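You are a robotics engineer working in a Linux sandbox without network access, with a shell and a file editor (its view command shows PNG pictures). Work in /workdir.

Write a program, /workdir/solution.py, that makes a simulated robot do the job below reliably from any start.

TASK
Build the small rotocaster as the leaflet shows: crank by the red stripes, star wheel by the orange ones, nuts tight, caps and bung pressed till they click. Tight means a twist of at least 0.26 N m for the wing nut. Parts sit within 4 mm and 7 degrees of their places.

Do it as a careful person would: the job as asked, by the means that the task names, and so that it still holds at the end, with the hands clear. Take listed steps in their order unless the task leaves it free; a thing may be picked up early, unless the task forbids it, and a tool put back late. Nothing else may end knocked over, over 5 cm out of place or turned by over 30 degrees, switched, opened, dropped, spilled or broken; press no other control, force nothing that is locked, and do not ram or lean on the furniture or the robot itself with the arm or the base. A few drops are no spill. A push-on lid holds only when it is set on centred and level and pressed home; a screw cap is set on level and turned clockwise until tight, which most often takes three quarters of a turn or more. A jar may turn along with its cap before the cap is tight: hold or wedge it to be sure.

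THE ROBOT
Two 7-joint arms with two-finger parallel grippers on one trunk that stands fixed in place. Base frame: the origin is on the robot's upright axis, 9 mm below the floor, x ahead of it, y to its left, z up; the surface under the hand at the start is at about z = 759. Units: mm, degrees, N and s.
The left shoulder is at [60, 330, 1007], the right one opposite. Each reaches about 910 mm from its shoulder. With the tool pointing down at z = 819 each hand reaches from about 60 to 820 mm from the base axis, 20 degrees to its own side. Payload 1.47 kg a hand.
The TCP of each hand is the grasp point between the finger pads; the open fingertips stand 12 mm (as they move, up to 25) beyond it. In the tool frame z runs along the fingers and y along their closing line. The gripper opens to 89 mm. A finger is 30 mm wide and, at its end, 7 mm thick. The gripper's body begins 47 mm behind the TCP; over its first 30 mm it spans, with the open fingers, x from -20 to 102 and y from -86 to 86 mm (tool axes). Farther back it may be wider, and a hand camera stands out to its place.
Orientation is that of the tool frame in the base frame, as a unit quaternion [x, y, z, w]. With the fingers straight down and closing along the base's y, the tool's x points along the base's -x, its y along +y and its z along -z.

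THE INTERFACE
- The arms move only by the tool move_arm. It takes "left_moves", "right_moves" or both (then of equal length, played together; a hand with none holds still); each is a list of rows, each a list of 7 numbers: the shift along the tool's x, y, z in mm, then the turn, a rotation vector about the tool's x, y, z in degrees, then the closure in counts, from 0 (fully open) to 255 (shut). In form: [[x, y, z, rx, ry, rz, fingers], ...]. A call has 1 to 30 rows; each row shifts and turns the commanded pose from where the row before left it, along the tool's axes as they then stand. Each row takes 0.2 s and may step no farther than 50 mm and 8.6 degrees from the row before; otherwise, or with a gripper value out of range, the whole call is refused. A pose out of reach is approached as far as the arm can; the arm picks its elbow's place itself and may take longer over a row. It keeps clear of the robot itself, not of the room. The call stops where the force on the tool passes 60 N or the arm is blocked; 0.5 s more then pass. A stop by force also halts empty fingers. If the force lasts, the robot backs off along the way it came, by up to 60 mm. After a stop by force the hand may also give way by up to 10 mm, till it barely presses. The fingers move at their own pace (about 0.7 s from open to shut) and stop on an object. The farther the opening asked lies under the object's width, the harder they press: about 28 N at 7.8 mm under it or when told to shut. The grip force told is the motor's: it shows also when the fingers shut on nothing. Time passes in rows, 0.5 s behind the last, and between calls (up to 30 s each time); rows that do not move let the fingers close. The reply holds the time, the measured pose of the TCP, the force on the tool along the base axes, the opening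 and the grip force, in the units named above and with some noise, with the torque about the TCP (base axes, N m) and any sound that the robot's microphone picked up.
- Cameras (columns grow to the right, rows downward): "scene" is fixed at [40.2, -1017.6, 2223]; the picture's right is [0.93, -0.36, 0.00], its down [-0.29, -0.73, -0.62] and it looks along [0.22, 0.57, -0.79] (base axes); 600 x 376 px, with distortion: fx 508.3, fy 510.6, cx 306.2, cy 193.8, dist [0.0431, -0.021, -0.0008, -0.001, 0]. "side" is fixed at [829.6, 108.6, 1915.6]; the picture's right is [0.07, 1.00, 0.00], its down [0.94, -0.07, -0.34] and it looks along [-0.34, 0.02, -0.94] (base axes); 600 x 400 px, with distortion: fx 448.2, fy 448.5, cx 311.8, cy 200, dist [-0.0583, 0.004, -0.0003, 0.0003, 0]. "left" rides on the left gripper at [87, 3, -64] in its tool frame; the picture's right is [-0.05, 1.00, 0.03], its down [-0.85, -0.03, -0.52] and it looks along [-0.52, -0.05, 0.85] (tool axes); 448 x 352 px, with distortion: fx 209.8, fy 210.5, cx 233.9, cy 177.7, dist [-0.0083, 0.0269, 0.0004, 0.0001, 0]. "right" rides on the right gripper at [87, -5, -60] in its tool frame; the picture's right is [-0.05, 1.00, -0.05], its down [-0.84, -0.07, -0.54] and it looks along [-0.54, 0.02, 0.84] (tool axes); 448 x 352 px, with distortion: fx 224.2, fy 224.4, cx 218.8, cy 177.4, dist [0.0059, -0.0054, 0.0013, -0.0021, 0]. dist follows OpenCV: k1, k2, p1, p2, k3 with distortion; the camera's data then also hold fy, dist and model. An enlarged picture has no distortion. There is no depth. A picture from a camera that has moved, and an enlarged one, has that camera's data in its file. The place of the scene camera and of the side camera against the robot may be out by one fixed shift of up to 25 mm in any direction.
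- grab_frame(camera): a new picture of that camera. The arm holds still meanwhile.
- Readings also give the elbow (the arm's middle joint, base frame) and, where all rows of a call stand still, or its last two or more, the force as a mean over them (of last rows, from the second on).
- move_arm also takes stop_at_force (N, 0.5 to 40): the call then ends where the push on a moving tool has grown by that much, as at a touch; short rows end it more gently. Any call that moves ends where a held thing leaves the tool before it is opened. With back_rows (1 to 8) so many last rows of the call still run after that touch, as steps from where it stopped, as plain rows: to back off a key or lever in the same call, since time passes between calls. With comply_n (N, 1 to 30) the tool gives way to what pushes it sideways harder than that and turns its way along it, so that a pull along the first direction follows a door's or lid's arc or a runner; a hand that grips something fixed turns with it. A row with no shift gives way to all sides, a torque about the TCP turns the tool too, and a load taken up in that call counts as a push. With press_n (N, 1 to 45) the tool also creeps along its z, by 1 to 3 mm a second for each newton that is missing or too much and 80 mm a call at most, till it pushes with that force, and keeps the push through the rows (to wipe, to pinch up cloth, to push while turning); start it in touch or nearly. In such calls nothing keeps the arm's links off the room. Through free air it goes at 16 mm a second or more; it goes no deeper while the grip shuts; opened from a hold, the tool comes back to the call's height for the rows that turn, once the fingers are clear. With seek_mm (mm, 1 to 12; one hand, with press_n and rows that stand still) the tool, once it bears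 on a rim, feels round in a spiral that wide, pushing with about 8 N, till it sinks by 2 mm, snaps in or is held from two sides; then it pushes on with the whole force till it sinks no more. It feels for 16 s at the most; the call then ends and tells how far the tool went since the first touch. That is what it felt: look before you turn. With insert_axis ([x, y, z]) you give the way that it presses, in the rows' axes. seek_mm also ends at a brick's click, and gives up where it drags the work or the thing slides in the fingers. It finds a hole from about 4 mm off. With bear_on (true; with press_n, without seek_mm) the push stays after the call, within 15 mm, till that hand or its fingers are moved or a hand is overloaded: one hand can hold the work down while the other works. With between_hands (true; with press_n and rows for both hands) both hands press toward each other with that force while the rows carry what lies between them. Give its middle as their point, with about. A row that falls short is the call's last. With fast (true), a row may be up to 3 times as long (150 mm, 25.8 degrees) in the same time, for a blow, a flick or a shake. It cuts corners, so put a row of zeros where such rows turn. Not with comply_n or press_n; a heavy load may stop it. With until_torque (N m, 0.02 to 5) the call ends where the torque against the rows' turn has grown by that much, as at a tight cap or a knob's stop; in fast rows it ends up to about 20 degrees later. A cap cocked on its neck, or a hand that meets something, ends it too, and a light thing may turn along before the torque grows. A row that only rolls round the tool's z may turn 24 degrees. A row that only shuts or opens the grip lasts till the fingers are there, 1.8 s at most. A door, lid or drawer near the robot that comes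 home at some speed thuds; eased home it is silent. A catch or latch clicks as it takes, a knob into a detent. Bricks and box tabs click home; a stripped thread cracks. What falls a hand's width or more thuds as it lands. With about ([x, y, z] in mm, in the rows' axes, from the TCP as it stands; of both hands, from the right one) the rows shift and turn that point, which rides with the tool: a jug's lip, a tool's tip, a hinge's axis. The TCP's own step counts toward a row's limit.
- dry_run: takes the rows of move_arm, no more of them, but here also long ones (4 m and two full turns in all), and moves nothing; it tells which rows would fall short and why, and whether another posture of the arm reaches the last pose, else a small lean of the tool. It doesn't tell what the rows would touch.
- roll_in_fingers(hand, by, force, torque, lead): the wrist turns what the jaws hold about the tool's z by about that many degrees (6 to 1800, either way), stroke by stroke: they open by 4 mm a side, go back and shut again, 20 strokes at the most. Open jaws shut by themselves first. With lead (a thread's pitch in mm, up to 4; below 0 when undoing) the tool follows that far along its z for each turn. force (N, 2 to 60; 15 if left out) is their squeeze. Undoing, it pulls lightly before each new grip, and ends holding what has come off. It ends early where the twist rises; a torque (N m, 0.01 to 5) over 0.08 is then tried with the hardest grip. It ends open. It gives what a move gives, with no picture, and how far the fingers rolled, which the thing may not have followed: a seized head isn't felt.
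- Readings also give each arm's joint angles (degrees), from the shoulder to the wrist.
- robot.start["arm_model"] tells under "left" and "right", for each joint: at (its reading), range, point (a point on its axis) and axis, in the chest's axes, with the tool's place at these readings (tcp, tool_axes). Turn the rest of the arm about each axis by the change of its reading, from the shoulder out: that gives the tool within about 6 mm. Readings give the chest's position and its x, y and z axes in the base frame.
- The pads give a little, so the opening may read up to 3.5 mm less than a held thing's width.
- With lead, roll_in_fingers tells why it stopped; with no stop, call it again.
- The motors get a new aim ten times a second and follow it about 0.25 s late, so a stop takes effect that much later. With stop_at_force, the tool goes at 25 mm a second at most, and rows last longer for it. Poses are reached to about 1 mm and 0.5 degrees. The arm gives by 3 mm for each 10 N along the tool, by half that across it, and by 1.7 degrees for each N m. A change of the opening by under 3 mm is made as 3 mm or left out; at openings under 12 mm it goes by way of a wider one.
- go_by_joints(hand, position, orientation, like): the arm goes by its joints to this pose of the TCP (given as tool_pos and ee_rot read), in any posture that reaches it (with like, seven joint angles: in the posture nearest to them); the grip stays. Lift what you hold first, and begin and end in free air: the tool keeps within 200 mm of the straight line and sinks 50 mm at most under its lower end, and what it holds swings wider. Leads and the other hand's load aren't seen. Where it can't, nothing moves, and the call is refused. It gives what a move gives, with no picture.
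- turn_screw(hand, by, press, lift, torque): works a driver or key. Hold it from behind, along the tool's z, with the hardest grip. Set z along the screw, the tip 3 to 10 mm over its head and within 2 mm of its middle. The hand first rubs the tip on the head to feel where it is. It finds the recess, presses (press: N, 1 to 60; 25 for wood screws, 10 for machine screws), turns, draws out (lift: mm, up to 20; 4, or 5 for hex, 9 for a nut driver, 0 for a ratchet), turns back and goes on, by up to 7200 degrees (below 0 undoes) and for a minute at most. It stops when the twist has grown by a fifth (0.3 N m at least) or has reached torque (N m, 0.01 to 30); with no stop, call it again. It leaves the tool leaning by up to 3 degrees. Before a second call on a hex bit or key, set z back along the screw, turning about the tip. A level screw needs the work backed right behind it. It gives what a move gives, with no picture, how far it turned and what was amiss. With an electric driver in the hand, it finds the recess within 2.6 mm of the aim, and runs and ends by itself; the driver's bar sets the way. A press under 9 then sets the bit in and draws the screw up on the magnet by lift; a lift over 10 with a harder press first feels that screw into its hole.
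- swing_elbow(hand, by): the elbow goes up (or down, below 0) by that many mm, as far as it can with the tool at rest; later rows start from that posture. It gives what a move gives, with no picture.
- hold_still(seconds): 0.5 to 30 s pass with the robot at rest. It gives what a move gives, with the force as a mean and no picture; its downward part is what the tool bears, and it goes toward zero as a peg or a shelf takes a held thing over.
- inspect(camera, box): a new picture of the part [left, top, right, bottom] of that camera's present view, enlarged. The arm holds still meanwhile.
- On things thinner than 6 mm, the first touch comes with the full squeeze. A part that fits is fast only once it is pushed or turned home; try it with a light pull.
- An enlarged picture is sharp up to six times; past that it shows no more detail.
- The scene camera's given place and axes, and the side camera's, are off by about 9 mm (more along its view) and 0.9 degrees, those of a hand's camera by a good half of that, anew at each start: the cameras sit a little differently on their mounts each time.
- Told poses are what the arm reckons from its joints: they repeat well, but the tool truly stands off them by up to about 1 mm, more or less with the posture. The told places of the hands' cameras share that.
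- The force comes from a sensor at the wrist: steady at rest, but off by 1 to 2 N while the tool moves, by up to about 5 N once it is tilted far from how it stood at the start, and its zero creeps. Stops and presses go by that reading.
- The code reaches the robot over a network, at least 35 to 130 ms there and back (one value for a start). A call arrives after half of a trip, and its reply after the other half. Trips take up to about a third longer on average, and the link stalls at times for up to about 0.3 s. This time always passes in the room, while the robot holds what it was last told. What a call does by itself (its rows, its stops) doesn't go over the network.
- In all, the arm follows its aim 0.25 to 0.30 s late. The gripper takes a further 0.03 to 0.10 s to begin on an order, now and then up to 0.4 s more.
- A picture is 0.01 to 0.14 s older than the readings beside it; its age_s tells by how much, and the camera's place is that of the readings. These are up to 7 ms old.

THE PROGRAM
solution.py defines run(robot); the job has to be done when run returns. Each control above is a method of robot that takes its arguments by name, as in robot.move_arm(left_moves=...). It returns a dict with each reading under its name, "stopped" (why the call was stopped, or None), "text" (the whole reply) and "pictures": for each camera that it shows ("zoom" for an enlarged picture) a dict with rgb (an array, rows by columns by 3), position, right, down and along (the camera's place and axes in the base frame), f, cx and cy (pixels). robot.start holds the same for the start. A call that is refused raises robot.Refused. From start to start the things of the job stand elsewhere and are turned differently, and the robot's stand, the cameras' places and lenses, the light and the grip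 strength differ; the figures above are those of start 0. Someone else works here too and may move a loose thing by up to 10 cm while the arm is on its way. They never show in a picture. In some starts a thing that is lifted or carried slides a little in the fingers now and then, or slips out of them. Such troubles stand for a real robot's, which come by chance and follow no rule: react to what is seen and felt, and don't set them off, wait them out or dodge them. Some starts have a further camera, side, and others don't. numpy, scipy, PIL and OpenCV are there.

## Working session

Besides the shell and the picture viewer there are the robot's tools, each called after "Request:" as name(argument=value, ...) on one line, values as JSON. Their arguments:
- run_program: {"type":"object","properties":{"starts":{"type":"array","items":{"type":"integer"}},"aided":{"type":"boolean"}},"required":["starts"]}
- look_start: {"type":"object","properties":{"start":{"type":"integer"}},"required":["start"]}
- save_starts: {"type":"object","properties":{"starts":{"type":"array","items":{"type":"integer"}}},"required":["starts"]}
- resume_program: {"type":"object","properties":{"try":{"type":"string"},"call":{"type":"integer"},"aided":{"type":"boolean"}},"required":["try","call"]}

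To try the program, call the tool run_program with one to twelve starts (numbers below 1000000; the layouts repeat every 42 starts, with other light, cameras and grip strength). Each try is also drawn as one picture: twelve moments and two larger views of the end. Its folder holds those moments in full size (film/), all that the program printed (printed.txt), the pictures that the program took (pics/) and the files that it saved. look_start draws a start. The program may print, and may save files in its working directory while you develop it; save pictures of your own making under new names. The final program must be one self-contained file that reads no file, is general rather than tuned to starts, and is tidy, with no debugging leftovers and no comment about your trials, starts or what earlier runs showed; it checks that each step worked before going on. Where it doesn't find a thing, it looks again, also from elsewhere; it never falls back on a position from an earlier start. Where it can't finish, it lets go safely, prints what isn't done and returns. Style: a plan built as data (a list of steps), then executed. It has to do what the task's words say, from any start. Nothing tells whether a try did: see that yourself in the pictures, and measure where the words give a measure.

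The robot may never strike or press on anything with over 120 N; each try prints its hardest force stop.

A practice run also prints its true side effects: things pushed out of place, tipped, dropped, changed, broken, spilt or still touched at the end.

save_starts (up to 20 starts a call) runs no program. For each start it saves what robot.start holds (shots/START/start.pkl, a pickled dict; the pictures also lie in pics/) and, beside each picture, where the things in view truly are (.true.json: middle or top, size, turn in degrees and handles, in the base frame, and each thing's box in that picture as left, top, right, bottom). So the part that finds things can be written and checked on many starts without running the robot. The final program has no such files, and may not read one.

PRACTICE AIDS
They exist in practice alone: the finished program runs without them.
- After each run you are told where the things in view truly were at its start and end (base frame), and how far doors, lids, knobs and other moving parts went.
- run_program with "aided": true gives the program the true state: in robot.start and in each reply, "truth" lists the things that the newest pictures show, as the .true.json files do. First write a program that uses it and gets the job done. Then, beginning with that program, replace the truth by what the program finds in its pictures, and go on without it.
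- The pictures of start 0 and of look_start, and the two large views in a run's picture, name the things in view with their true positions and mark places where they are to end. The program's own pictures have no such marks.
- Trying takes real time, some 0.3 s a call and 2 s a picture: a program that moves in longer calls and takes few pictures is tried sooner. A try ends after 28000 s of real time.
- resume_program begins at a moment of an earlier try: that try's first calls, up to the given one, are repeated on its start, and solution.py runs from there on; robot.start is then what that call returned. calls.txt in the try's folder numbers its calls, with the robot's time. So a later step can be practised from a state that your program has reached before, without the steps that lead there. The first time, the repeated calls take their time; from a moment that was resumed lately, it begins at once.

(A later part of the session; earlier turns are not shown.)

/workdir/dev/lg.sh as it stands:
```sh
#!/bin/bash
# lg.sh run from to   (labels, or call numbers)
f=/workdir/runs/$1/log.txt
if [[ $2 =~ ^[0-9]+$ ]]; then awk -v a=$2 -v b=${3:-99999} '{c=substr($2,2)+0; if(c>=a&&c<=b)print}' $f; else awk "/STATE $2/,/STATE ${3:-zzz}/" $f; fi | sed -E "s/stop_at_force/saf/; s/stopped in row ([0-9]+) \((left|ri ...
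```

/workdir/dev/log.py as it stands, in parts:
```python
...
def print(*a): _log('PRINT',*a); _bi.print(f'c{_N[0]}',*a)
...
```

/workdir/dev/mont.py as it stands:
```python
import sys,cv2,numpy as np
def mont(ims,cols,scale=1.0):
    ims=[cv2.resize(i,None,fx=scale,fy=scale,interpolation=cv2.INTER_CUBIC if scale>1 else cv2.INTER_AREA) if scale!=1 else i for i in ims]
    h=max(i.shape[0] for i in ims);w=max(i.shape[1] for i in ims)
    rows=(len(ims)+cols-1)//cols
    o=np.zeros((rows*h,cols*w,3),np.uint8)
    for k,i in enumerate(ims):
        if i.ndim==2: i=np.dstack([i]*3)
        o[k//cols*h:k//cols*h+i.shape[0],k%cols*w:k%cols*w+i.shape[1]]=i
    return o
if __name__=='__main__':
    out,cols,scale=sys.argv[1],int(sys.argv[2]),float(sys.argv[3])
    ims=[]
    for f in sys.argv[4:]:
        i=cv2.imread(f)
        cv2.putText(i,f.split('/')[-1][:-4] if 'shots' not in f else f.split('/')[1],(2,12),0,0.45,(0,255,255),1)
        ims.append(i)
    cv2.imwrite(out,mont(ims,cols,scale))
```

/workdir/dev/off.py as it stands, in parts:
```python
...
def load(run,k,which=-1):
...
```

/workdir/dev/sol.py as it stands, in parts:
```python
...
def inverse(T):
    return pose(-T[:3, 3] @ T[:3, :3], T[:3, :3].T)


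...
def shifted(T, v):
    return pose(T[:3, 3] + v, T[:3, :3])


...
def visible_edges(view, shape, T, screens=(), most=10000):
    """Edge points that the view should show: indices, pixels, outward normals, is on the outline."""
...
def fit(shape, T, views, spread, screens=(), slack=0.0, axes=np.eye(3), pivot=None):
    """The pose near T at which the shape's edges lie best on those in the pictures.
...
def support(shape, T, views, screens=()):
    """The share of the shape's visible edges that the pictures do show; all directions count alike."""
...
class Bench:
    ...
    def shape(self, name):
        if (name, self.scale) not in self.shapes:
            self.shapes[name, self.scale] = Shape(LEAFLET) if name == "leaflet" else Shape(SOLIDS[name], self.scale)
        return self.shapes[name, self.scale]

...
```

```bash
cd /workdir && dev/lg.sh 021_start0 840 | cut -c1-140 | head -120; cat dev/show.py
```

```text
[c840 p0] == STATE first wing nut
[c841 p0] r {p3} [443.5 128.7 975.] F [-.9 -.7 2.8] M [-.02 .03 .05] g 3.1
[c847 p0] r {p3} [444.1 128.9 975.1] F [-1.1 -1.8 4.2] M [. .02 .05] g 3.1
[c853 p0] r {p3} [444.1 128.7 974.3] F [-.9 -1. 3.7] M [-.04 .01 .05] g 3.1
[c859 p0] r {p3} [443.9 129.2 973.8] F [-1.1 -1.3 2.9] M [-.01 .01 .06] g 3.1
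[c865 p0] r {p3} [443.8 129.2 973.2] F [. 1. 3.5] M [-.01 -.04 .06] g 3.1
[c871 p0] r {p4} [444. 129.5 972.5] F [-1.1 -1.1 4.3] M [-.04 -.01 .06] g 3.1
[c877 p0] r {p3} [444. 129.2 972.2] F [-.3 1.1 2.7] M [.02 -.02 .05] g 3.1
[c883 p0] r {p3} [444.1 128.8 972.2] F [-.5 -1.2 3.] M [.02 -.06 .06] g 3.1
[c889 p0] r {p4} [444. 129.5 971.2] F [-.6 .4 3.5] M [.02 -.05 .05] g 3.1
[c895 p0] r {p3} [443.6 128.6 971.1] F [-1.6 -1.7 3.8] M [.01 .01 .05] g 3.1
[c895 p0] TWIST 1586.96 8 {} False h 1.33 yaw 50.67 .05 3.1
[c899 p0] == STATE second wing nut
[c899 p0] take wing nut right .08 [0, 0] w 2.98 [570. -264. 769.]
[c901 p1] sight wing nut [-.1 -.6 .] [. -. -1.7] sup .83
[c907 p1] set_down [360. -85. 765.]
[c910 p2] hand wing nut [.5 .2 -.3] [-. 1. .] sup .75
[c913 p2] r {saf: 2.5} TOUCH [360.8 -85.2 794.9] F [-.3 -.3 .3] M [.09 -.07 .02] g 3.1
[c916 p2] take wing nut left 1.59 [0, 0] w 2.98 [361. -85. 769.]
[c921 p2] go_b l
[c922 p3] sight wing nut [-.6 .1 .] [. -. .2] sup .87
[c931 p4] hand wing nut [2.2 -.2 -1.3] [. 14.1 -.] sup .72
[c932 p5] sight inner frame [-.9 .6 .] [. . .] sup .81
[c936 p6] hand wing nut [-.1 . -.] [. -.1 -.] sup .73
[c936 p6] host inner frame [-.1 .2 -.2] [. -. -.1] sup .87
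[c941 p6] l {saf: 3} TOUCH [529.1 154.8 978.9] F [-1.5 2.2 -.2] M [-.31 -.19 -.09] g 3.1
[c942 p6] l {p2} [529. 154.8 978.8] F [-.8 2.1 2.1] M [-.33 -.21 -.1] g 3.1
[c942 p6] SHORT 10.64
[c943 p6] l {p1} [528.9 154.7 978.8] F [-1. 2.4 1.6] M [-.32 -.18 -.1] g 3.1
[c946 p7] hand wing nut [. -.1 -.1] [. .1 -.] sup .75
[c946 p7] host inner frame [.2 -.3 -.2] [. . -.1] sup .88
[c951 p7] l {saf: 3} TOUCH [528. 155.1 978.4] F [-1.7 2.2 -.1] M [-.31 -.21 -.1] g 3.1
[c952 p7] l {p2} [528.3 154.9 978.4] F [-2.6 2.5 2.5] M [-.28 -.21 -.09] g 3.1
[c952 p7] SHORT 10.51
[c953 p7] l {p1} [528.3 154.8 978.4] F [-2. 2.3 1.6] M [-.3 -.26 -.1] g 3.1
[c956 p8] hand wing nut [. .1 .] [. -.2 -.] sup .79
[c956 p8] host inner frame [-.1 -.2 -.3] [. . -.1] sup .9
[c961 p8] l {saf: 3} TOUCH [529.4 155.3 979.1] F [-1.2 2. -.6] M [-.28 -.2 -.1] g 3.1
[c962 p8] l {p2} [529.6 155.1 979.] F [-2.1 3. 2.5] M [-.35 -.17 -.11] g 3.1
[c962 p8] SHORT 10.87
[c963 p8] l {p1} [529.6 155. 979.1] F [-1.6 2.5 1.5] M [-.32 -.21 -.11] g 3.1
[c966 p9] hand wing nut [.4 -.1 -.1] [. .5 -.] sup .73
[c966 p9] host inner frame [-.1 -.3 -.1] [. . -.1] sup .88
[c968 p9] l {saf: 3} TOUCH [528.3 154.4 978.6] F [-1.7 2.2 .] M [-.33 -.24 -.1] g 3.1
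[c969 p9] l {p2} [528.6 154.3 978.6] F [-2.5 2.7 2.8] M [-.3 -.21 -.09] g 3.1
[c969 p9] SHORT 10.7
[c970 p9] l {p1} [528.5 154.2 978.6] F [-1.9 2.7 1.8] M [-.34 -.25 -.11] g 3.1
[c973 p10] hand wing nut [-.3 .1 -.1] [. .1 .] sup .74
[c973 p10] host inner frame [-.2 -.2 -.1] [. . -.1] sup .88
[c975 p10] l {saf: 3} TOUCH [529.3 153.7 978.7] F [-1. 1.9 -.1] M [-.27 -.15 -.08] g 3.1
[c976 p10] l {p2} [529.4 153.4 978.7] F [-2.4 2.3 2.5] M [-.3 -.18 -.1] g 3.1
[c976 p10] SHORT 10.87
[c977 p10] l {p1} [529.4 153.2 978.7] F [-1.7 2.1 1.8] M [-.3 -.2 -.1] g 3.1
[c980 p11] hand wing nut [.2 -. .] [. -.2 -.] sup .78
[c980 p11] host inner frame [-.1 -.4 -.] [. . -.1] sup .91
[c982 p11] l {saf: 3} TOUCH [529. 155.5 978.7] F [-1.4 1.8 -.4] M [-.26 -.19 -.08] g 3.1
[c983 p11] l {p2} [529.3 155.3 978.6] F [-2.2 2.1 2.5] M [-.21 -.16 -.08] g 3.1
[c983 p11] SHORT 10.8
[c984 p11] l {p1} [529.1 155.1 978.9] F [-1.5 2.1 1.8] M [-.28 -.18 -.09] g 3.1
[c987 p12] hand wing nut [.4 .1 -.4] [-.1 -11.3 .1] sup .82
[c987 p12] host inner frame [-.3 -.1 -.1] [. . -.1] sup .9
[c990 p12] l {saf: 3} TOUCH [536.5 156.2 978.6] F [-.2 1.5 -.2] M [-.23 . -.01] g 3.1
[c991 p12] l {p2} [536.8 156.2 978.6] F [-1.1 1.8 2.8] M [-.21 -.01 -.02] g 3.1
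[c991 p12] SHORT 10.69
[c992 p12] l {p1} [536.3 156.4 978.6] F [-.1 1.2 1.7] M [-.18 .01 -.01] g 3.1
[c995 p13] hand wing nut [.6 -. 1.1] [-. 3.9 -.] sup .7
[c995 p13] host inner frame [-.1 -.7 -.2] [. -. -.] sup .89
[c1000 p13] l {saf: 3} TOUCH [530.9 154.7 978.3] F [-.7 1.5 .] M [-.22 -.08 -.03] g 3.1
[c1001 p13] l {p2} [530.9 154.7 978.1] F [-1.8 1.8 2.4] M [-.2 -.08 -.03] g 3.1
[c1001 p13] SHORT 9.0
[c1002 p13] l {p1} [530.5 154.6 977.9] F [-1. 1.7 -.2] M [-.24 -.11 -.03] g 3.1
[c1005 p14] hand wing nut [-.6 . -.1] [-. .3 -.] sup .75
[c1005 p14] host inner frame [-.2 -.6 -.4] [. . -.] sup .9
[c1009 p14] l {saf: 3} TOUCH [533.6 154.9 979.] F [-.3 1.5 -.1] M [-.22 -.04 -.04] g 3.1
[c1010 p14] l {p2} [533.9 154.8 979.] F [-1.3 1.9 2.8] M [-.21 -.04 -.04] g 3.1
[c1010 p14] SHORT 9.9
[c1011 p14] l {p1} [533.9 154.6 979.] F [-.8 1.6 1.9] M [-.22 -.05 -.04] g 3.1
[c1014 p15] hand wing nut [.1 .4 .2] [. -. .] sup .66
[c1014 p15] host inner frame [-.4 -.6 -.2] [. -. -.] sup .91
[c1017 p15] l {saf: 3} TOUCH [531.9 155.7 978.7] F [-.4 1.7 -.1] M [-.24 -.06 -.05] g 3.1
[c1018 p15] l {p2} [532.1 155.6 978.6] F [-1.2 1.8 2.8] M [-.21 -.06 -.03] g 3.1
[c1018 p15] SHORT 9.43
[c1019 p15] l {p1} [531.5 155.7 978.6] F [.6 1.2 1.7] M [-.25 -.14 -.05] g 3.1
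[c1022 p16] hand wing nut [-.1 -. .2] [-.1 -.3 -.] sup .79
[c1022 p16] host inner frame [.1 -.7 -.4] [. . -.4] sup .87
[c1024 p16] l {saf: 3} TOUCH [533.1 156.2 978.8] F [-.9 1.8 .] M [-.26 -.11 -.05] g 3.1
[c1025 p16] l {p2} [533.5 156.1 978.8] F [-1.5 2.2 2.7] M [-.26 -.02 -.05] g 3.1
[c1025 p16] SHORT 9.28
[c1026 p16] l {p1} [533.4 156. 978.8] F [-.6 1.9 .1] M [-.29 -.1 -.04] g 3.1
[c1029 p17] hand wing nut [.3 -.4 .] [. -.4 -.] sup .73
[c1029 p17] host inner frame [.4 -.7 -.3] [-. . -.3] sup .91
[c1032 p17] l {saf: 3} TOUCH [532.1 154.2 978.8] F [-.7 1.7 .] M [-.25 -.03 -.04] g 3.1
[c1033 p17] l {p2} [532.2 154.2 978.8] F [-.2 1.9 2.3] M [-.31 -.06 -.04] g 3.1
[c1033 p17] SHORT 9.39
[c1034 p17] l {p1} [532.3 154.1 978.8] F [-.5 2. 2.] M [-.27 -.07 -.04] g 3.1
[c1036 p17] PRINT second wing nut: the wing nut wont go in
[c1038 p17] set_down [360. -85. 765.]
[c1040 p18] hand wing nut [-.7 .3 .] [-. -. -.] sup .71
[c1043 p18] l {saf: 2.5} TOUCH [359.9 -84.8 795.7] F [.8 .5 .] M [-.08 .11 .01] g 3.1
[c1046 p18] (state)
[c1052 p21] take wing nut left 1.19 [0, 0] w 2.98 [359. -85. 769.]
[c1055 p22] sight wing nut [3.9 -.3 .] [. . -.7] sup .88
[c1064 p23] hand wing nut [1.6 -. .1] [.1 4.6 .] sup .7
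[c1065 p24] sight inner frame [. .8 .] [-. . -.1] sup .83
[c1069 p25] hand wing nut [-2.2 .3 3.4] [. 1.7 .1] sup .84
[c1069 p25] host inner frame [. -.3 -.4] [. -. .] sup .93
[c1074 p25] l {saf: 3} TOUCH [538.1 157.6 978.1] F [.8 1.4 .] M [-.2 .15 .02] g 3.1
[c1075 p25] l {p3} [538.1 157.6 978.1] F [1.1 1. 2.3] M [-.2 .11 .04] g 3.1
[c1075 p25] SHORT 4.2
[c1076 p25] l {p1} [537.8 157.7 978.1] F [.8 1.5 2.1] M [-.22 .12 .03] g 3.1
[c1078 p26] hand wing nut [. . .] [. . .] sup .63
[c1078 p26] host inner frame [.2 -.2 -.5] [. -. .] sup .95
[c1080 p27] hand wing nut [-1.9 -.1 2.4] [. -2.1 .1] sup .77
[c1080 p27] host inner frame [-.2 -.2 -.3] [. -. .] sup .91
[c1085 p27] l {saf: 3} TOUCH [538.1 157.3 978.6] F [.2 1.7 .3] M [-.25 .07 .02] g 3.1
[c1086 p27] l {p3} [538.5 157.3 978.6] F [-.7 1.9 4.4] M [-.21 .11 .01] g 3.1
[c1086 p27] SHORT 2.36
[c1087 p27] l {p1} [538.4 157.2 978.6] F [.5 1.3 .3] M [-.21 .07 .02] g 3.1
[c1089 p28] hand wing nut [-.8 -.2 -.1] [. -.5 -.] sup .72
[c1089 p28] host inner frame [-.1 -.2 .] [. -. .] sup .95
from off import *
def show(run,idx,out='/tmp/s.png',k=1.5,cols=3,raw=False):
    D,S=pickle.load(open(f'/workdir/runs/{run}/data.pkl','rb')); sc=S[-1]['scale']; sh={}; ims=[]
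    def shape(n):
        if n not in sh: sh[n]=Shape(LEAFLET) if n=='leaflet' else Shape(SOLIDS[n],sc)
        return sh[n]
    for i in idx:
        d=D[i-1]; v=mkview(d); v.mount=d['cal']; last={}
        for n,T,U in d['fits']:
            if n in SOLIDS: last[n]=U
        items=[] if raw else [(shape(n),U) for n,U in last.items()]
        im=overlay(v,items,k*448/v.size[0]); cv2.putText(im,f'p{i}',(4,18),0,.6,(0,255,255),2); ims.append(im)
    h=max(i.shape[0] for i in ims); w=max(i.shape[1] for i in ims); cols=min(cols,len(ims)); rows=-(-len(ims)//cols)
    M=np.zeros((rows*h,cols*w,3),np.uint8)
    for j,im in enumerate(ims): M[j//cols*h:j//cols*h+im.shape[0],j%cols*w:j%cols*w+im.shape[1]]=im
    cv2.imwrite(out,M)
if __name__=='__main__':
    a=sys.argv[2:]; o={}
    for x in [x for x in a if '=' in x]: o[x.split('=')[0]]=eval(x.split('=')[1])
    show(sys.argv[1],[int(x) for x in a if '=' not in x],**o)
```

```bash
cd /workdir/dev && python3 show.py 021_start0 2 4 6 23 25 28 k=1.3 cols=3; cp /tmp/s.png /tmp/s1.png; python3 show.py 021_start0 2 4 6 23 25 28 k=1.3 cols=3 raw=True
```

```text
(no output)
```

View /tmp/s1.png

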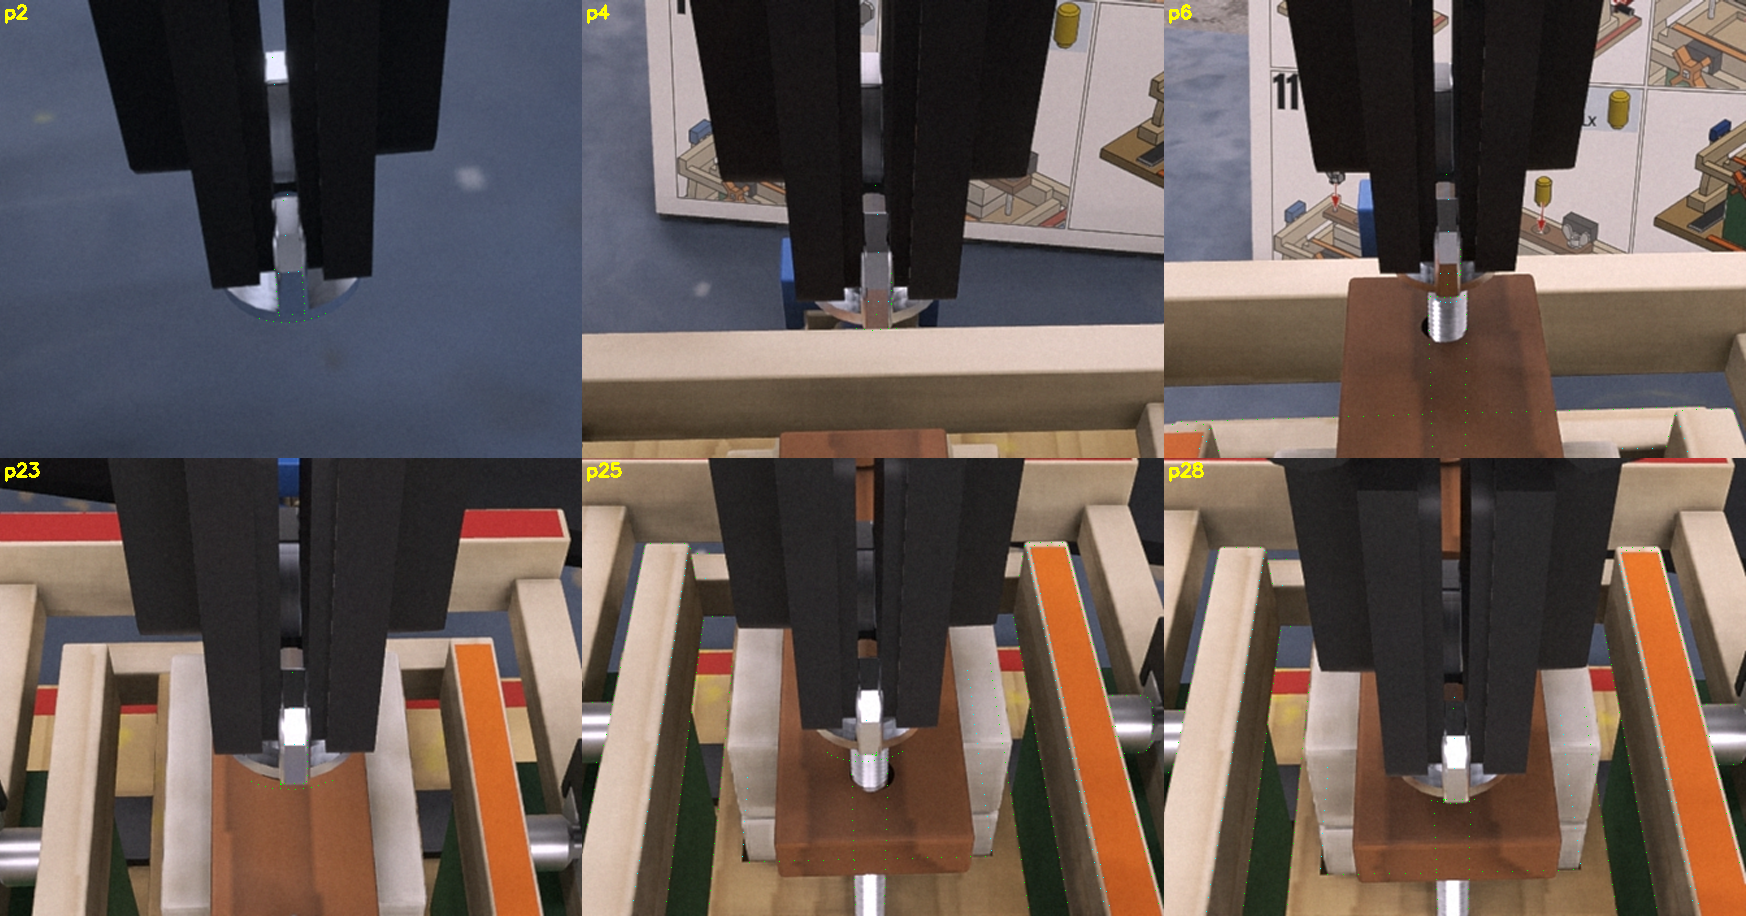

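View /tmp/s.png

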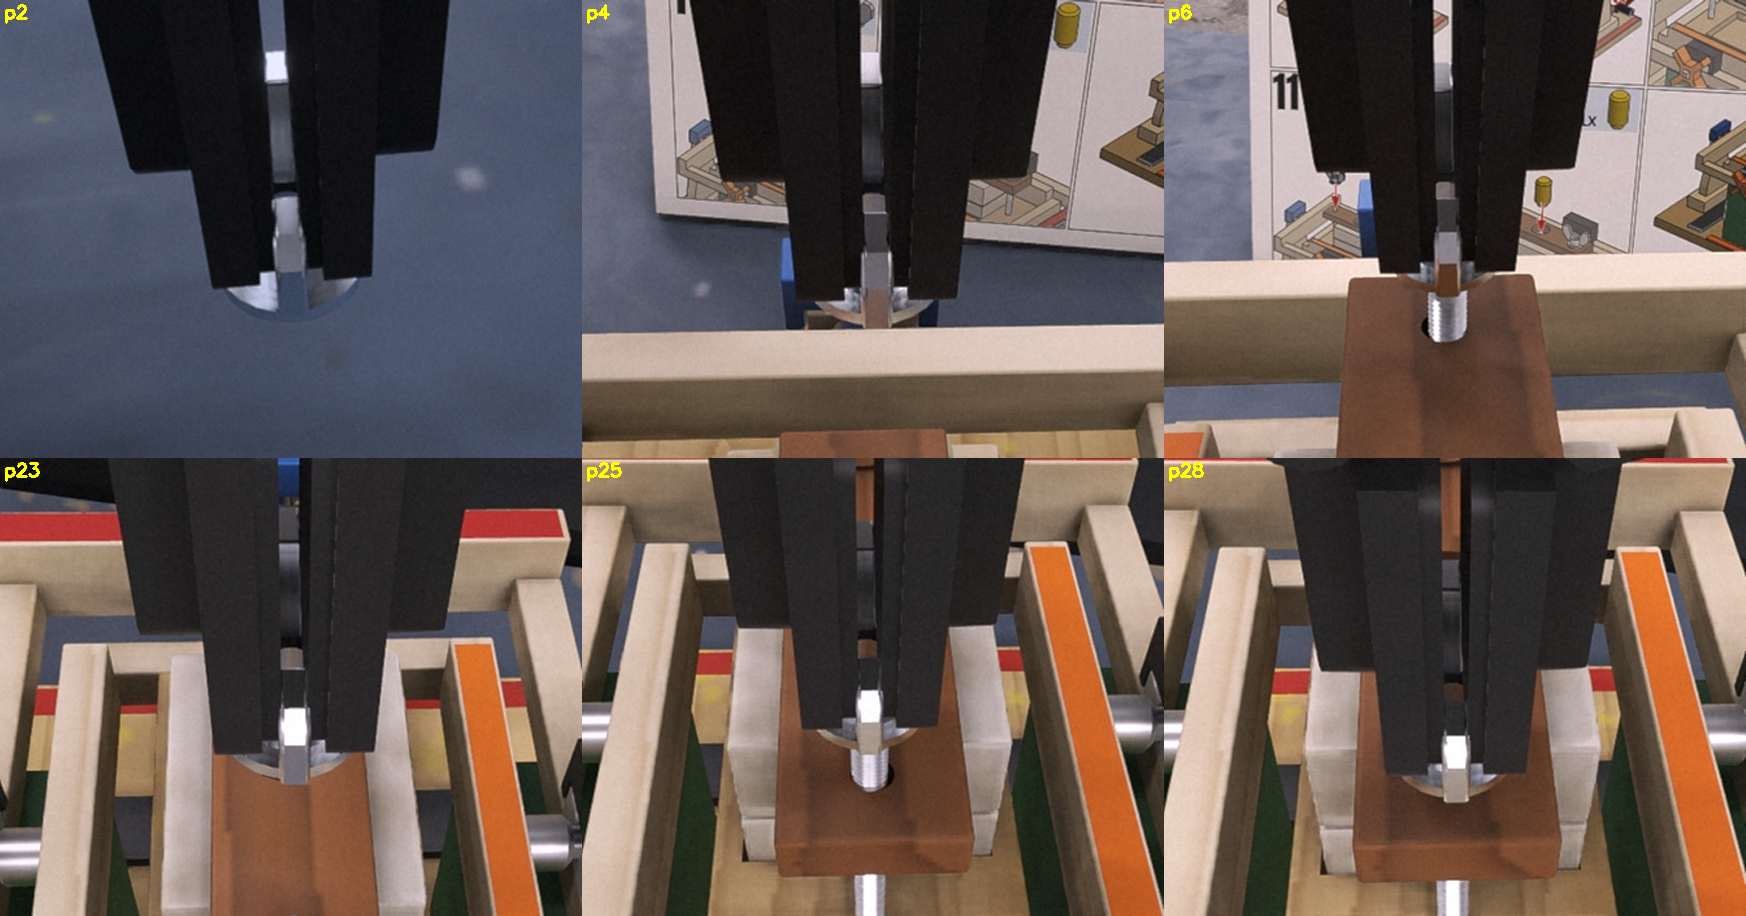

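```bash
cd /workdir/dev && cat off.py | head -60; cat dimfit.py | head -80; python3 show.py 021_start0 1 3 19 20 21 22 k=1.4 cols=3; dev=1; ./lg.sh 021_start0 1089 | grep -v "{saf\|{p1}" | cut -c1-140 | head -70
```

```text
import sys; sys.path.insert(0,'/workdir/dev')
from soldev import *
import soldev as sd
from builtins import print
sd._log=lambda *a:None
import sol
for _n in ("sight","fit_in_hand","host_in","examine","candidates"): globals()[_n]=getattr(sol,_n)
from mont import mont
import pickle,json,glob,time
np.set_printoptions(precision=2,suppress=True,linewidth=170)
NAMES={'caster base board':'board','frame rest':'rest','striker peg':'peg','lower mould half':'lower mould','upper mould half':'upper mould','clamp batten':'batten','black bearing cap':'black cap','blue bearing cap':'blue cap'}
def mkview(d):
    v=View.__new__(View); K=d['K']
    View.__init__(v,dict(f=K[0,0],fy=K[1,1],cx=K[0,2]+.5,cy=K[1,2]+.5,rgb=d['rgb']),d['carrier'],d['mount'])
    v.hand=v.side=d['side']; v.name=d.get('name'); v.screens=[(Arm.fingers(None,d.get('gap',88.8)),v.carrier)]
    return v
def truth(k):
    out=[]
    for f in sorted(glob.glob(f'/workdir/shots/{k}/pics/*.true.json')):
        for t in json.load(open(f))['things']:
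            if not any(t['centre']==u['centre'] for u in out): t['name']=NAMES.get(t['name'],t['name']); out.append(t)
    return out
def overlay(v,items,k=1,screens=None):
    im=cv2.resize(v.rgb.clip(0,255).astype(np.uint8)[...,::-1],None,fx=k,fy=k,interpolation=cv2.INTER_CUBIC)
    for sh,T in items:
        i,px,n,o=visible_edges(v,sh,T,[x for x in items if x[1] is not T] if screens is None else screens)
        for p,oo in zip((px+.5)*k-.5,o): im[int(round(p[1])),int(round(p[0]))]=(0,255,0) if oo else (255,255,0)
    return im[::-1,::-1].copy()
def views(k,run='008'):
    D,s,z=pickle.load(open(f'/workdir/runs/{run}_start{k}/cal.pkl','rb')); V=[]
    for d in D:
        v=mkview(d); v.mount=d['cal']; v.hand=v.side; V.append(v)
    return V,s,z
from types import SimpleNamespace as NS
def fakebench(k): return Bench(NS(start=pickle.load(open(f'/workdir/shots/{k}/start.pkl','rb'))))
def compare(b,k):
    tr=truth(k); o=[]
    for t in b.things:
        e=min([np.linalg.norm((t.middle-u['centre'])[:2]) for u in tr if u['name']==t.name],default=-1)
        o.append(f"{t.name[:7]}:{getattr(t,'score',0):.2f}/{e:.0f}".replace('0.','.').replace('/-1',''))
    print(k,round(b.scale,3),round(b.table,1),missing(b),' '.join(o))
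def load(run,k,which=-1):
    r=f'/workdir/runs/{run:03d}_start{k}'; D,S=pickle.load(open(r+'/data.pkl','rb')); f=Bench(NS(start=pickle.load(open(r+'/start.pkl','rb'))))
    s=[s for s in S if s['label']==which][0] if isinstance(which,str) else S[which] if which<30 else [s for s in S if s['call']==which][-1]
    b=sd._thaw(s,f)
    class L(list):
        def __getitem__(self,i):
            if isinstance(i,slice): return [self[j] for j in range(len(D))[i]]
            v=mkview(D[i]); v.arm=b.arms[v.side=='right']; v.mount=v.arm.mount; v.gap=D[i]['gap']; v.d=D[i]; return v
    return b,L(D)
import sys; sys.path.insert(0,'/workdir/dev')
from ortho import *
from types import SimpleNamespace as NS
def load(run):
    st,sh=pickle.load(open(f'/workdir/runs/{run}/shots.pkl','rb'))
    told={h:inverse(pose(st[h+'_tool_pos'],Rotation.from_quat(st[h+'_ee_rot']).as_matrix()))@camera_pose(st['pictures'][h]) for h in('left','right')}
    V=[]
    for s in sh:
        v=View(s['pic'],camera_pose(s['pic'])@inverse(told[s['hand']]),told[s['hand']]); v.hand=s['hand']; v.name=s['name']; V.append(v)
    return V,told
def ends(solids):
    e=[x[:2] for s in solids for x in s.edges()]
    return np.array(e)
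def dimfit(model,d,free,V,T,s,posefree=(0,1,5),mounts=False,sfree=False,reaches=(12,8,6,4,3,3,2,2),viewfree=0,screens=lambda v:(),sig=3,pp=False):
    d=dict(d); free=free.split() if isinstance(free,str) else free; d0=dict(d)
    hands=sorted({v.hand for v in V}) if mounts else []
    c0=[v.carrier.copy() for v in V]; voff=np.zeros((len(V),3))
    for reach in reaches:
        sh=Shape(model(NS(**d)),s); M=[]
        for v in V:
            i,px,n,o=visible_edges(v,sh,T,screens(v)); off,c=find_edges(v,px,n,reach); k=c>3
            M.append((i[k],(px+n*off[:,None])[k],n[k],np.minimum(c[k]/15,1)))
        nf=len(free); N=nf+len(posefree)+1+6*len(hands)+(3*len(V) if viewfree else 0)
        E0=ends(model(NS(**d)))
        def unpack(x):
            dd=dict(d)
            for k,xx in zip(free,x): dd[k]+=xx
            tw=np.zeros(6); tw[list(posefree)]=x[nf:nf+len(posefree)]; o=nf+len(posefree)
            return dd,nudged(T,tw),s*(1+x[o]*.01*sfree),{h:x[o+1+6*j:o+7+6*j] for j,h in enumerate(hands)},(x[-3*len(V):].reshape(-1,3) if viewfree else 0*voff)
        def res(x):
            dd,TT,ss,mm,vo=unpack(x); E=(ends(model(NS(**dd))) if np.any(x[:nf]) else E0)[sh.index]
            P=carry(TT,ss*(E[:,0]+sh.share[:,None]*(E[:,1]-E[:,0])))
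            return np.concatenate([((v.project(P[i],shifted(v.carrier,o)@nudged(v.mount,mm.get(v.hand,np.zeros(6))))-t)*n).sum(1) for v,o,(i,t,n,w) in zip(V,vo,M)])
        r=res(np.zeros(N)); J=np.array([(res(np.eye(N)[j]*1e-4)-r)/1e-4 for j in range(N)]).T
        w0=np.concatenate([m[3] for m in M]); x=np.zeros(N)
        pri=np.full(N,1e-3); pri[:nf]=1/sig**2; x0=np.zeros(N); x0[:nf]=[d0[k]-d[k] for k in free]
        if viewfree: pri[-3*len(V):]=4/viewfree**2; x0[-3*len(V):]=-voff.ravel()
        for it in range(8):
            w=w0/(1+((r+J@x)/max(.5,reach/(2+it)))**2)**2
            H=J.T@(J*w[:,None])+np.diag(pri); x=np.linalg.solve(H,-J.T@(w*r)+pri*x0)
        d,T,s,mm,vo=unpack(x); voff+=vo
        for v,o in zip(V,vo): v.mount=nudged(v.mount,mm.get(v.hand,np.zeros(6))); v.carrier=shifted(v.carrier,o)
    sd=np.sqrt(np.diag(np.linalg.inv(H)))
    print('med res',np.median(np.abs(r+J@x)).round(2),'n',len(r),'s',round(s,4),'T',T[:3,3],rotvec(T))
    print(', '.join(f'{k}={d[k]:.2f}'+('?' if e>.4 else '') for k,e in zip(free,sd)))
    if viewfree: print('view offs rms',voff.std(0),np.abs(voff).max())
    return d,T,s
def overlay(v,sh,T,screens=(),k=1):
    im=cv2.resize(v.rgb.clip(0,255).astype(np.uint8)[...,::-1],None,fx=k,fy=k,interpolation=cv2.INTER_CUBIC)
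    i,px,n,o=visible_edges(v,sh,T,screens)
    for p,oo in zip((px+.5)*k-.5,o): im[int(round(p[1])),int(round(p[0]))]=(0,255,0) if oo else (255,255,0)
    return im[::-1,::-1].copy()
[c1089 p28] hand wing nut [-.8 -.2 -.1] [. -.5 -.] sup .72
[c1089 p28] host inner frame [-.1 -.2 .] [. -. .] sup .95
[c1089 p28] (state)
[c1090 p28] l {p3} [525.4 151.8 978.4] F [-1.4 .7 2.9] M [-.3 -.04 -.02] g 3.1
[c1096 p28] l {p3} [533. 155.9 974.6] F [-1. 2.5 3.3] M [-.15 .01 .01] g 3.1
[c1096 p28] TWIST 304.74 8 {} False h 2.15 yaw -107.98 .01 3.1
[c1100 p28] == STATE first wing nut
[c1102 p29] sight inner frame [-.7 .5 .] [-. -. .4] sup .8
[c1103 p30] sight wing nut [-1.4 -.6 -.3] [. . -.6] sup .91
[c1110 p30] l {p3, until_torque: .1} [443.7 127.7 972.8] F [-1.9 2. 3.7] M [-.19 .01 .04] g 3.1
[c1111 p30] l {p3, until_torque: .1} [443.8 127.7 972.6] F [.4 1.4 2.8] M [-.25 -.07 .02] g 3.1
[c1112 p30] l {p3, until_torque: .1} [443.6 127.3 972.3] F [.6 1.2 2.9] M [-.18 .02 .03] g 3.1
[c1118 p30] l {p3, until_torque: .1} [444.2 127.4 971.4] F [-2.2 1.7 5.2] M [-.14 . .03] g 3.1
[c1119 p30] l {p3, until_torque: .1} [444. 127.3 971.1] F [.5 .4 3.] M [-.15 .02 .02] g 3.1
[c1125 p30] l {p3, until_torque: .1} [443.5 127.7 969.8] F [-.8 2.1 3.9] M [-.18 .04 .03] g 3.1
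[c1126 p30] l {p3, until_torque: .1} [443.9 127.6 969.5] F [-1. 2.2 3.5] M [-.22 .08 .03] g 3.1
[c1127 p30] l {p3, until_torque: .1} [443.9 127.7 969.5] F [-1.1 2.1 3.4] M [-.21 .07 .04] g 3.1
[c1133 p30] l {p3, until_torque: .1} [444. 128.4 969.6] F [-.1 1.8 5.4] M [-.13 .04 -.01] g 3.1
[c1134 p30] l {p3, until_torque: .1} [443.9 128.1 969.4] F [.8 .6 3.3] M [-.22 -.01 .03] g 3.1
[c1140 p30] l {p3, until_torque: .1} [444.2 128.5 969.1] F [-1.2 2.6 3.5] M [-.17 .03 .04] g 3.1
[c1141 p30] l {p3, until_torque: .1} [444.3 128.6 968.8] F [-1.3 2. 5.7] M [-.22 .15 .04] g 3.1
[c1142 p30] l {p3, until_torque: .1} [444.3 128.6 968.7] F [-1.2 .9 3.9] M [-.15 .08 .04] g 3.1
[c1148 p30] l {p3, until_torque: .1} [443.8 127.7 967.8] F [-.8 2.2 4.8] M [-.15 .07 .03] g 3.1
[c1149 p30] l {p3, until_torque: .1} stopped in row 8 (left hand): the torque grew by the amount asked; the commanded pose is now the measur
[c1149 p30] TWIST 1500 3 {until_torque: .1} True h -1.93 yaw -109.38 -.03 3.1
[c1150 p30] l {p3} [444. 127.7 967.7] F [-1.2 1.7 3.7] M [-.11 .04 .06] g 3.1
[c1150 p30] TWIST 3 1 {} False h -2.03 yaw -112.43 .06 3.1
[c1151 p30] l {p3} [444.2 127.6 967.7] F [-1. 2.2 3.3] M [-.19 .06 .06] g 3.1
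[c1151 p30] TWIST 3 1 {} False h -2.03 yaw -115.42 .06 3.1
[c1152 p30] l {p3} [444.3 127.6 967.7] F [-1.2 2.5 3.4] M [-.23 .05 .04] g 3.1
[c1152 p30] TWIST 3 1 {} False h -2.03 yaw -118.41 .04 3.1
[c1153 p30] l {p3} [444.8 127.7 967.9] F [-2. 2.3 5.1] M [-.17 .05 .05] g 3.1
[c1153 p30] TWIST 3 1 {} False h -1.83 yaw -121.43 .05 3.1
[c1154 p30] l {p3} [444.7 127.8 967.9] F [.7 1. 2.7] M [-.18 .05 .04] g 3.1
[c1154 p30] TWIST 3 1 {} False h -1.83 yaw -124.56 .04 3.1
[c1155 p30] l {p3} [444.7 127.9 967.8] F [-.2 1.2 4.4] M [-.21 -.01 .03] g 3.1
[c1155 p30] TWIST 3 1 {} False h -1.93 yaw -127.43 .03 3.1
[c1156 p30] l {p3} [444.8 127.9 967.8] F [.4 .7 3.1] M [-.19 -.01 .04] g 3.1
[c1156 p30] TWIST 3 1 {} False h -1.93 yaw -130.1 .04 3.1
[c1157 p30] l {p3} [444.8 128. 967.8] F [.1 .3 3.1] M [-.16 -.06 .03] g 3.1
[c1157 p30] TWIST 3 1 {} False h -1.93 yaw -133.33 .03 3.1
[c1158 p30] l {p3} [445.1 127.9 967.8] F [-1.2 1.3 3.3] M [-.17 -.04 .02] g 3.1
[c1158 p30] TWIST 3 1 {} False h -1.93 yaw -136.31 .02 3.1
[c1159 p30] l {p3} [445.1 127.9 967.8] F [.6 .9 2.9] M [-.21 -.03 .04] g 3.1
[c1159 p30] TWIST 3 1 {} False h -1.93 yaw -139.14 .04 3.1
[c1160 p30] l {p3} [445. 127.9 967.7] F [-1.4 2.3 5.4] M [-.2 .04 .08] g 3.1
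[c1160 p30] TWIST 10 2 {} False h -2.03 yaw -149.15 .08 3.1
[c1161 p30] l {p3} [444.9 127.9 967.7] F [-.2 1.6 4.8] M [-.24 .01 .08] g 3.1
[c1161 p30] TWIST 10 2 {} False h -2.03 yaw -159.27 .08 3.1
[c1162 p30] l {p3} [445.1 127.9 967.6] F [-.4 .9 5.1] M [-.23 .01 .06] g 3.1
[c1162 p30] TWIST 10 2 {} False h -2.13 yaw -169.22 .06 3.1
[c1163 p30] l {p3} [444.9 127.9 967.6] F [.9 .8 2.6] M [-.2 .04 .03] g 3.1
[c1163 p30] TWIST 10 2 {} False h -2.13 yaw -179.31 .03 3.1
[c1169 p30] l {p3} [444. 127.4 968.1] F [-1.5 2.1 3.2] M [-.19 .04 .11] g 3.1
[c1169 p30] TWIST 10 2 {} False h -2.13 yaw -9.18 .11 3.1
[c1170 p30] l {p3} [443.9 127.4 968.] F [-1.6 2.5 3.4] M [-.2 -.01 .17] g 3.1
[c1170 p30] TWIST 10 2 {} False h -2.23 yaw -18.76 .17 3.1
[c1171 p30] l {p3} [443.9 127.4 968.] F [-2. 1.8 5.] M [-.13 .03 .18] g 3.1
[c1171 p30] TWIST 10 2 {} False h -2.23 yaw -28.96 .18 3.1
[c1172 p30] l {p3} [444. 127.5 968.] F [-1.6 2. 3.3] M [-.19 .02 .11] g 3.1
[c1172 p30] TWIST 10 2 {} False h -2.23 yaw -39.01 .11 3.1
[c1173 p30] l {p3} [444. 127.4 967.9] F [-.7 2.5 3.3] M [-.17 .04 .05] g 3.1
[c1173 p30] TWIST 10 2 {} False h -2.33 yaw -49.13 .05 3.1
[c1174 p30] l {p3} [443.7 127.3 967.9] F [-.2 2. 4.4] M [-.2 .02 .21] g 3.1
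[c1174 p30] TWIST 10 2 {} False h -2.33 yaw -58.67 .21 3.1
[c1175 p30] l {p3} [443.9 127.5 967.9] F [-1.4 2. 3.6] M [-.21 .04 .31] g 3.6
[c1175 p30] TWIST 10 2 {} False h -2.33 yaw -68.49 .31 3.6
[c1176 p30] l {p3} [443.9 127.7 967.9] F [-1.5 2. 3.1] M [-.18 -.02 .27] g 3.6
[c1176 p30] TWIST 10 2 {} False h -2.33 yaw -78.55 .27 3.6
[c1177 p30] l {p3} [443.9 127.3 967.8] F [.2 1.9 2.3] M [-.29 -.07 .11] g 3.1
```

View /tmp/s.png

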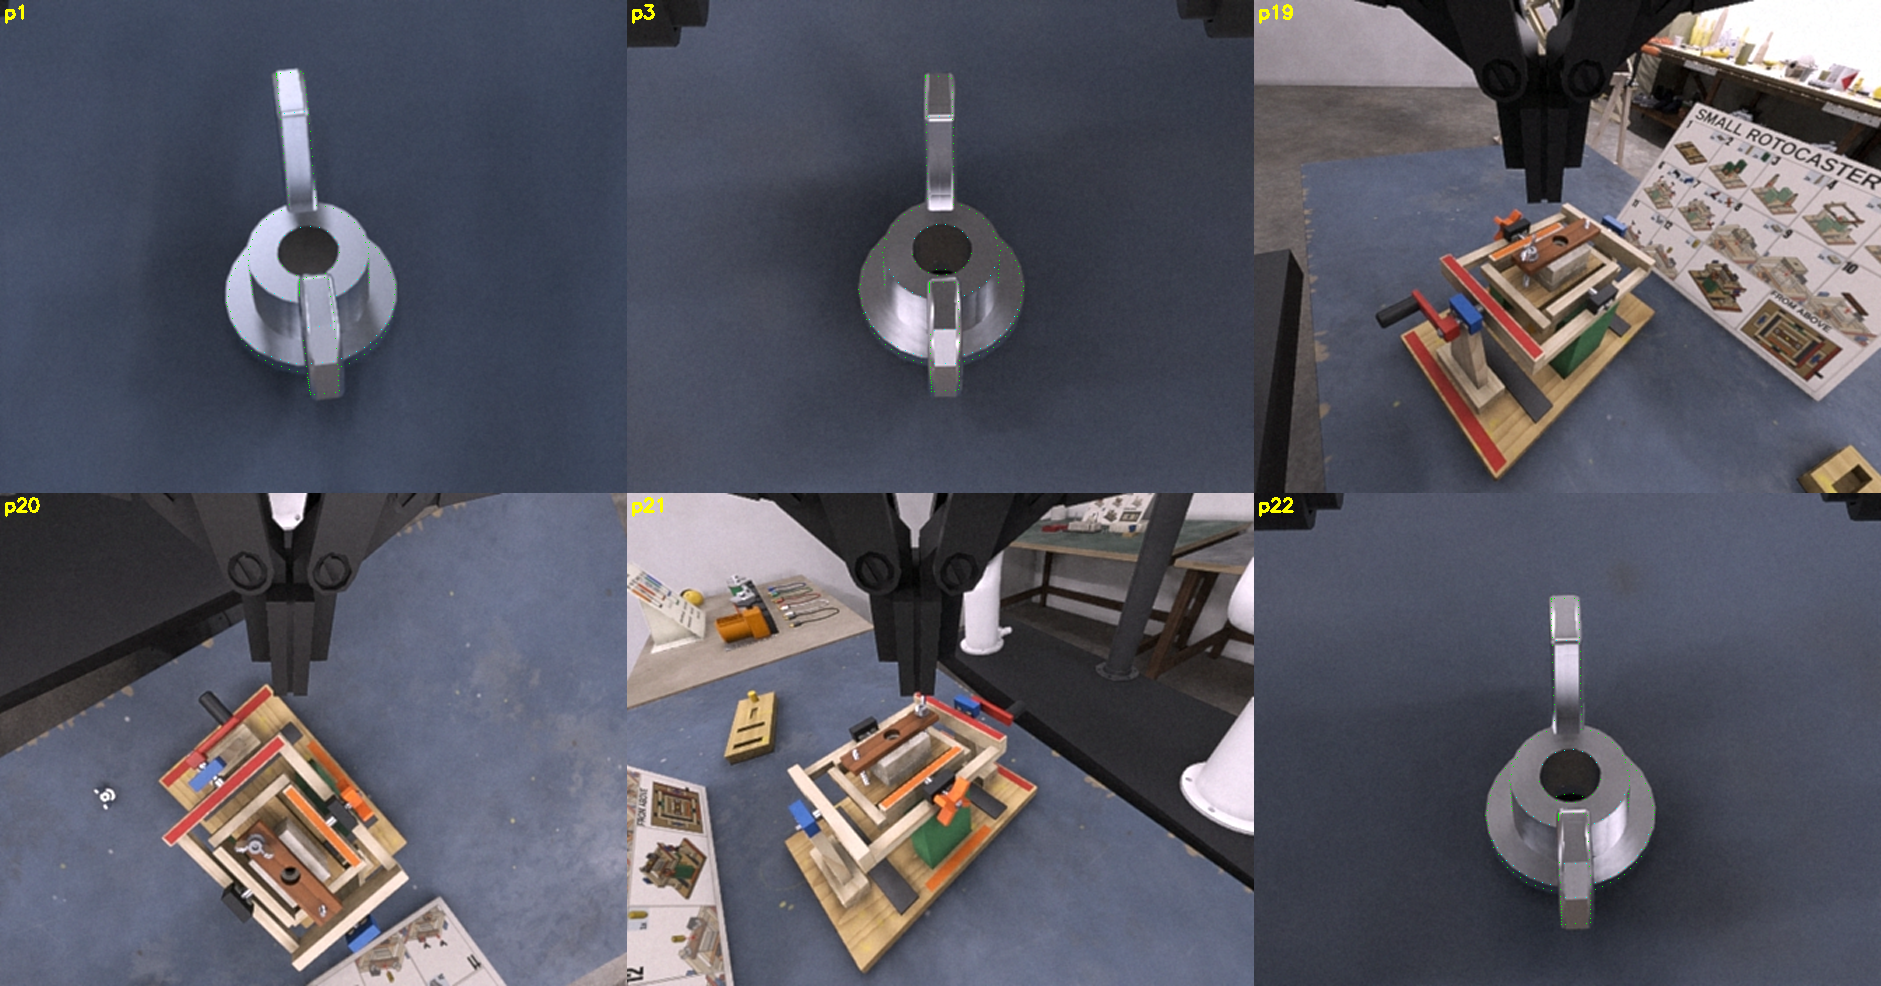

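```bash
cd /workdir/dev && cat > t1.py <<'E'
from off import *
ims=[]
for run,k,idx in((21,0,(2,4,23)),(18,0,None)):
    b,V=load(run,k)
    D=pickle.load(open(f'/workdir/runs/{run:03d}_start{k}/data.pkl','rb'))[0]
    if idx is None: idx=[i+1 for i,d in enumerate(D) if d['hold'] is not None and d['fits'] and d['fits'][0][0]=='wing nut'][:1]
    for i in idx:
        v=V[i-1]; n,T,U=v.d['fits'][0]; sh=b.shape(n)
        print(i,(inverse(v.carrier)@T)[:3,3], support(sh,T,[v]))
        for sp,sl in(([.5,.5,.01,.01,.01,.2],2),([.01,.5,1,.01,.01,.2],2)):
            U=fit(sh,T,[v],sp,[],sl,v.carrier[:3,:3]); print('   ',((U-T)[:3,3]@v.carrier[:3,:3]),support(sh,U,[v]))
        for dx in np.arange(-3,3.1,.5): print(round(support(sh,fit(sh,shifted(T,v.carrier[:3,0]*dx),[v],[.01,.5,.01,.01,.01,.2],[],0,v.carrier[:3,:3]),[v]),2),end=' ')
        print()
        K=3; im=cv2.resize(v.rgb.clip(0,255).astype(np.uint8)[...,::-1],None,fx=K,fy=K,interpolation=cv2.INTER_CUBIC)
        _,px,_,o=visible_edges(v,sh,T,[])
        for p,oo in zip((px+.5)*K-.5,o): cv2.circle(im,tuple(np.int32(p.round())),1,(0,255,0) if oo else (0,0,255),-1)
        c=np.int32(px.mean(0)*K); im=cv2.copyMakeBorder(im,400,400,400,400,0)[c[1]+20:c[1]+880,c[0]+200:c[0]+600]; ims.append(im[::-1,::-1])
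cv2.imwrite('/tmp/s.png',np.hstack(ims))
E
python3 t1.py
```

```text
2 [-0.04  0.   35.9 ] 0.7094517407564828
    [0.46 0.23 0.  ] 0.7147478145849063
    [ 0.    0.12 -0.37] 0.6718101559153595
0.27 0.25 0.1 0.16 0.28 0.36 0.73 0.72 0.67 0.48 0.51 0.46 0.46 
4 [-0.47  0.   35.9 ] 0.21047919321510514
    [0.26 0.   0.  ] 0.24406347706184334
    [0.   0.   0.28] 0.24035796481232088
0.15 0.18 0.17 0.14 0.12 0.18 0.21 0.65 0.68 0.65 0.58 0.49 0.46 
23 [-0.37 -0.   36.6 ] 0.2519442991140389
    [-0.12 -0.   -0.  ] 0.23486191418220054
    [ 0.   -0.   -0.13] 0.2367078060448706
0.11 0.03 0.04 0.06 0.1 0.17 0.25 0.76 0.73 0.48 0.36 0.38 0.55 
170 [-0.01  0.   35.9 ] 0.7451417227343301
    [0.4 0.1 0. ] 0.846582466389104
    [0.   0.05 0.45] 0.7668988677658545
0.2 0.23 0.17 0.19 0.22 0.58 0.79 0.81 0.73 0.64 0.72 0.66 0.62 
```

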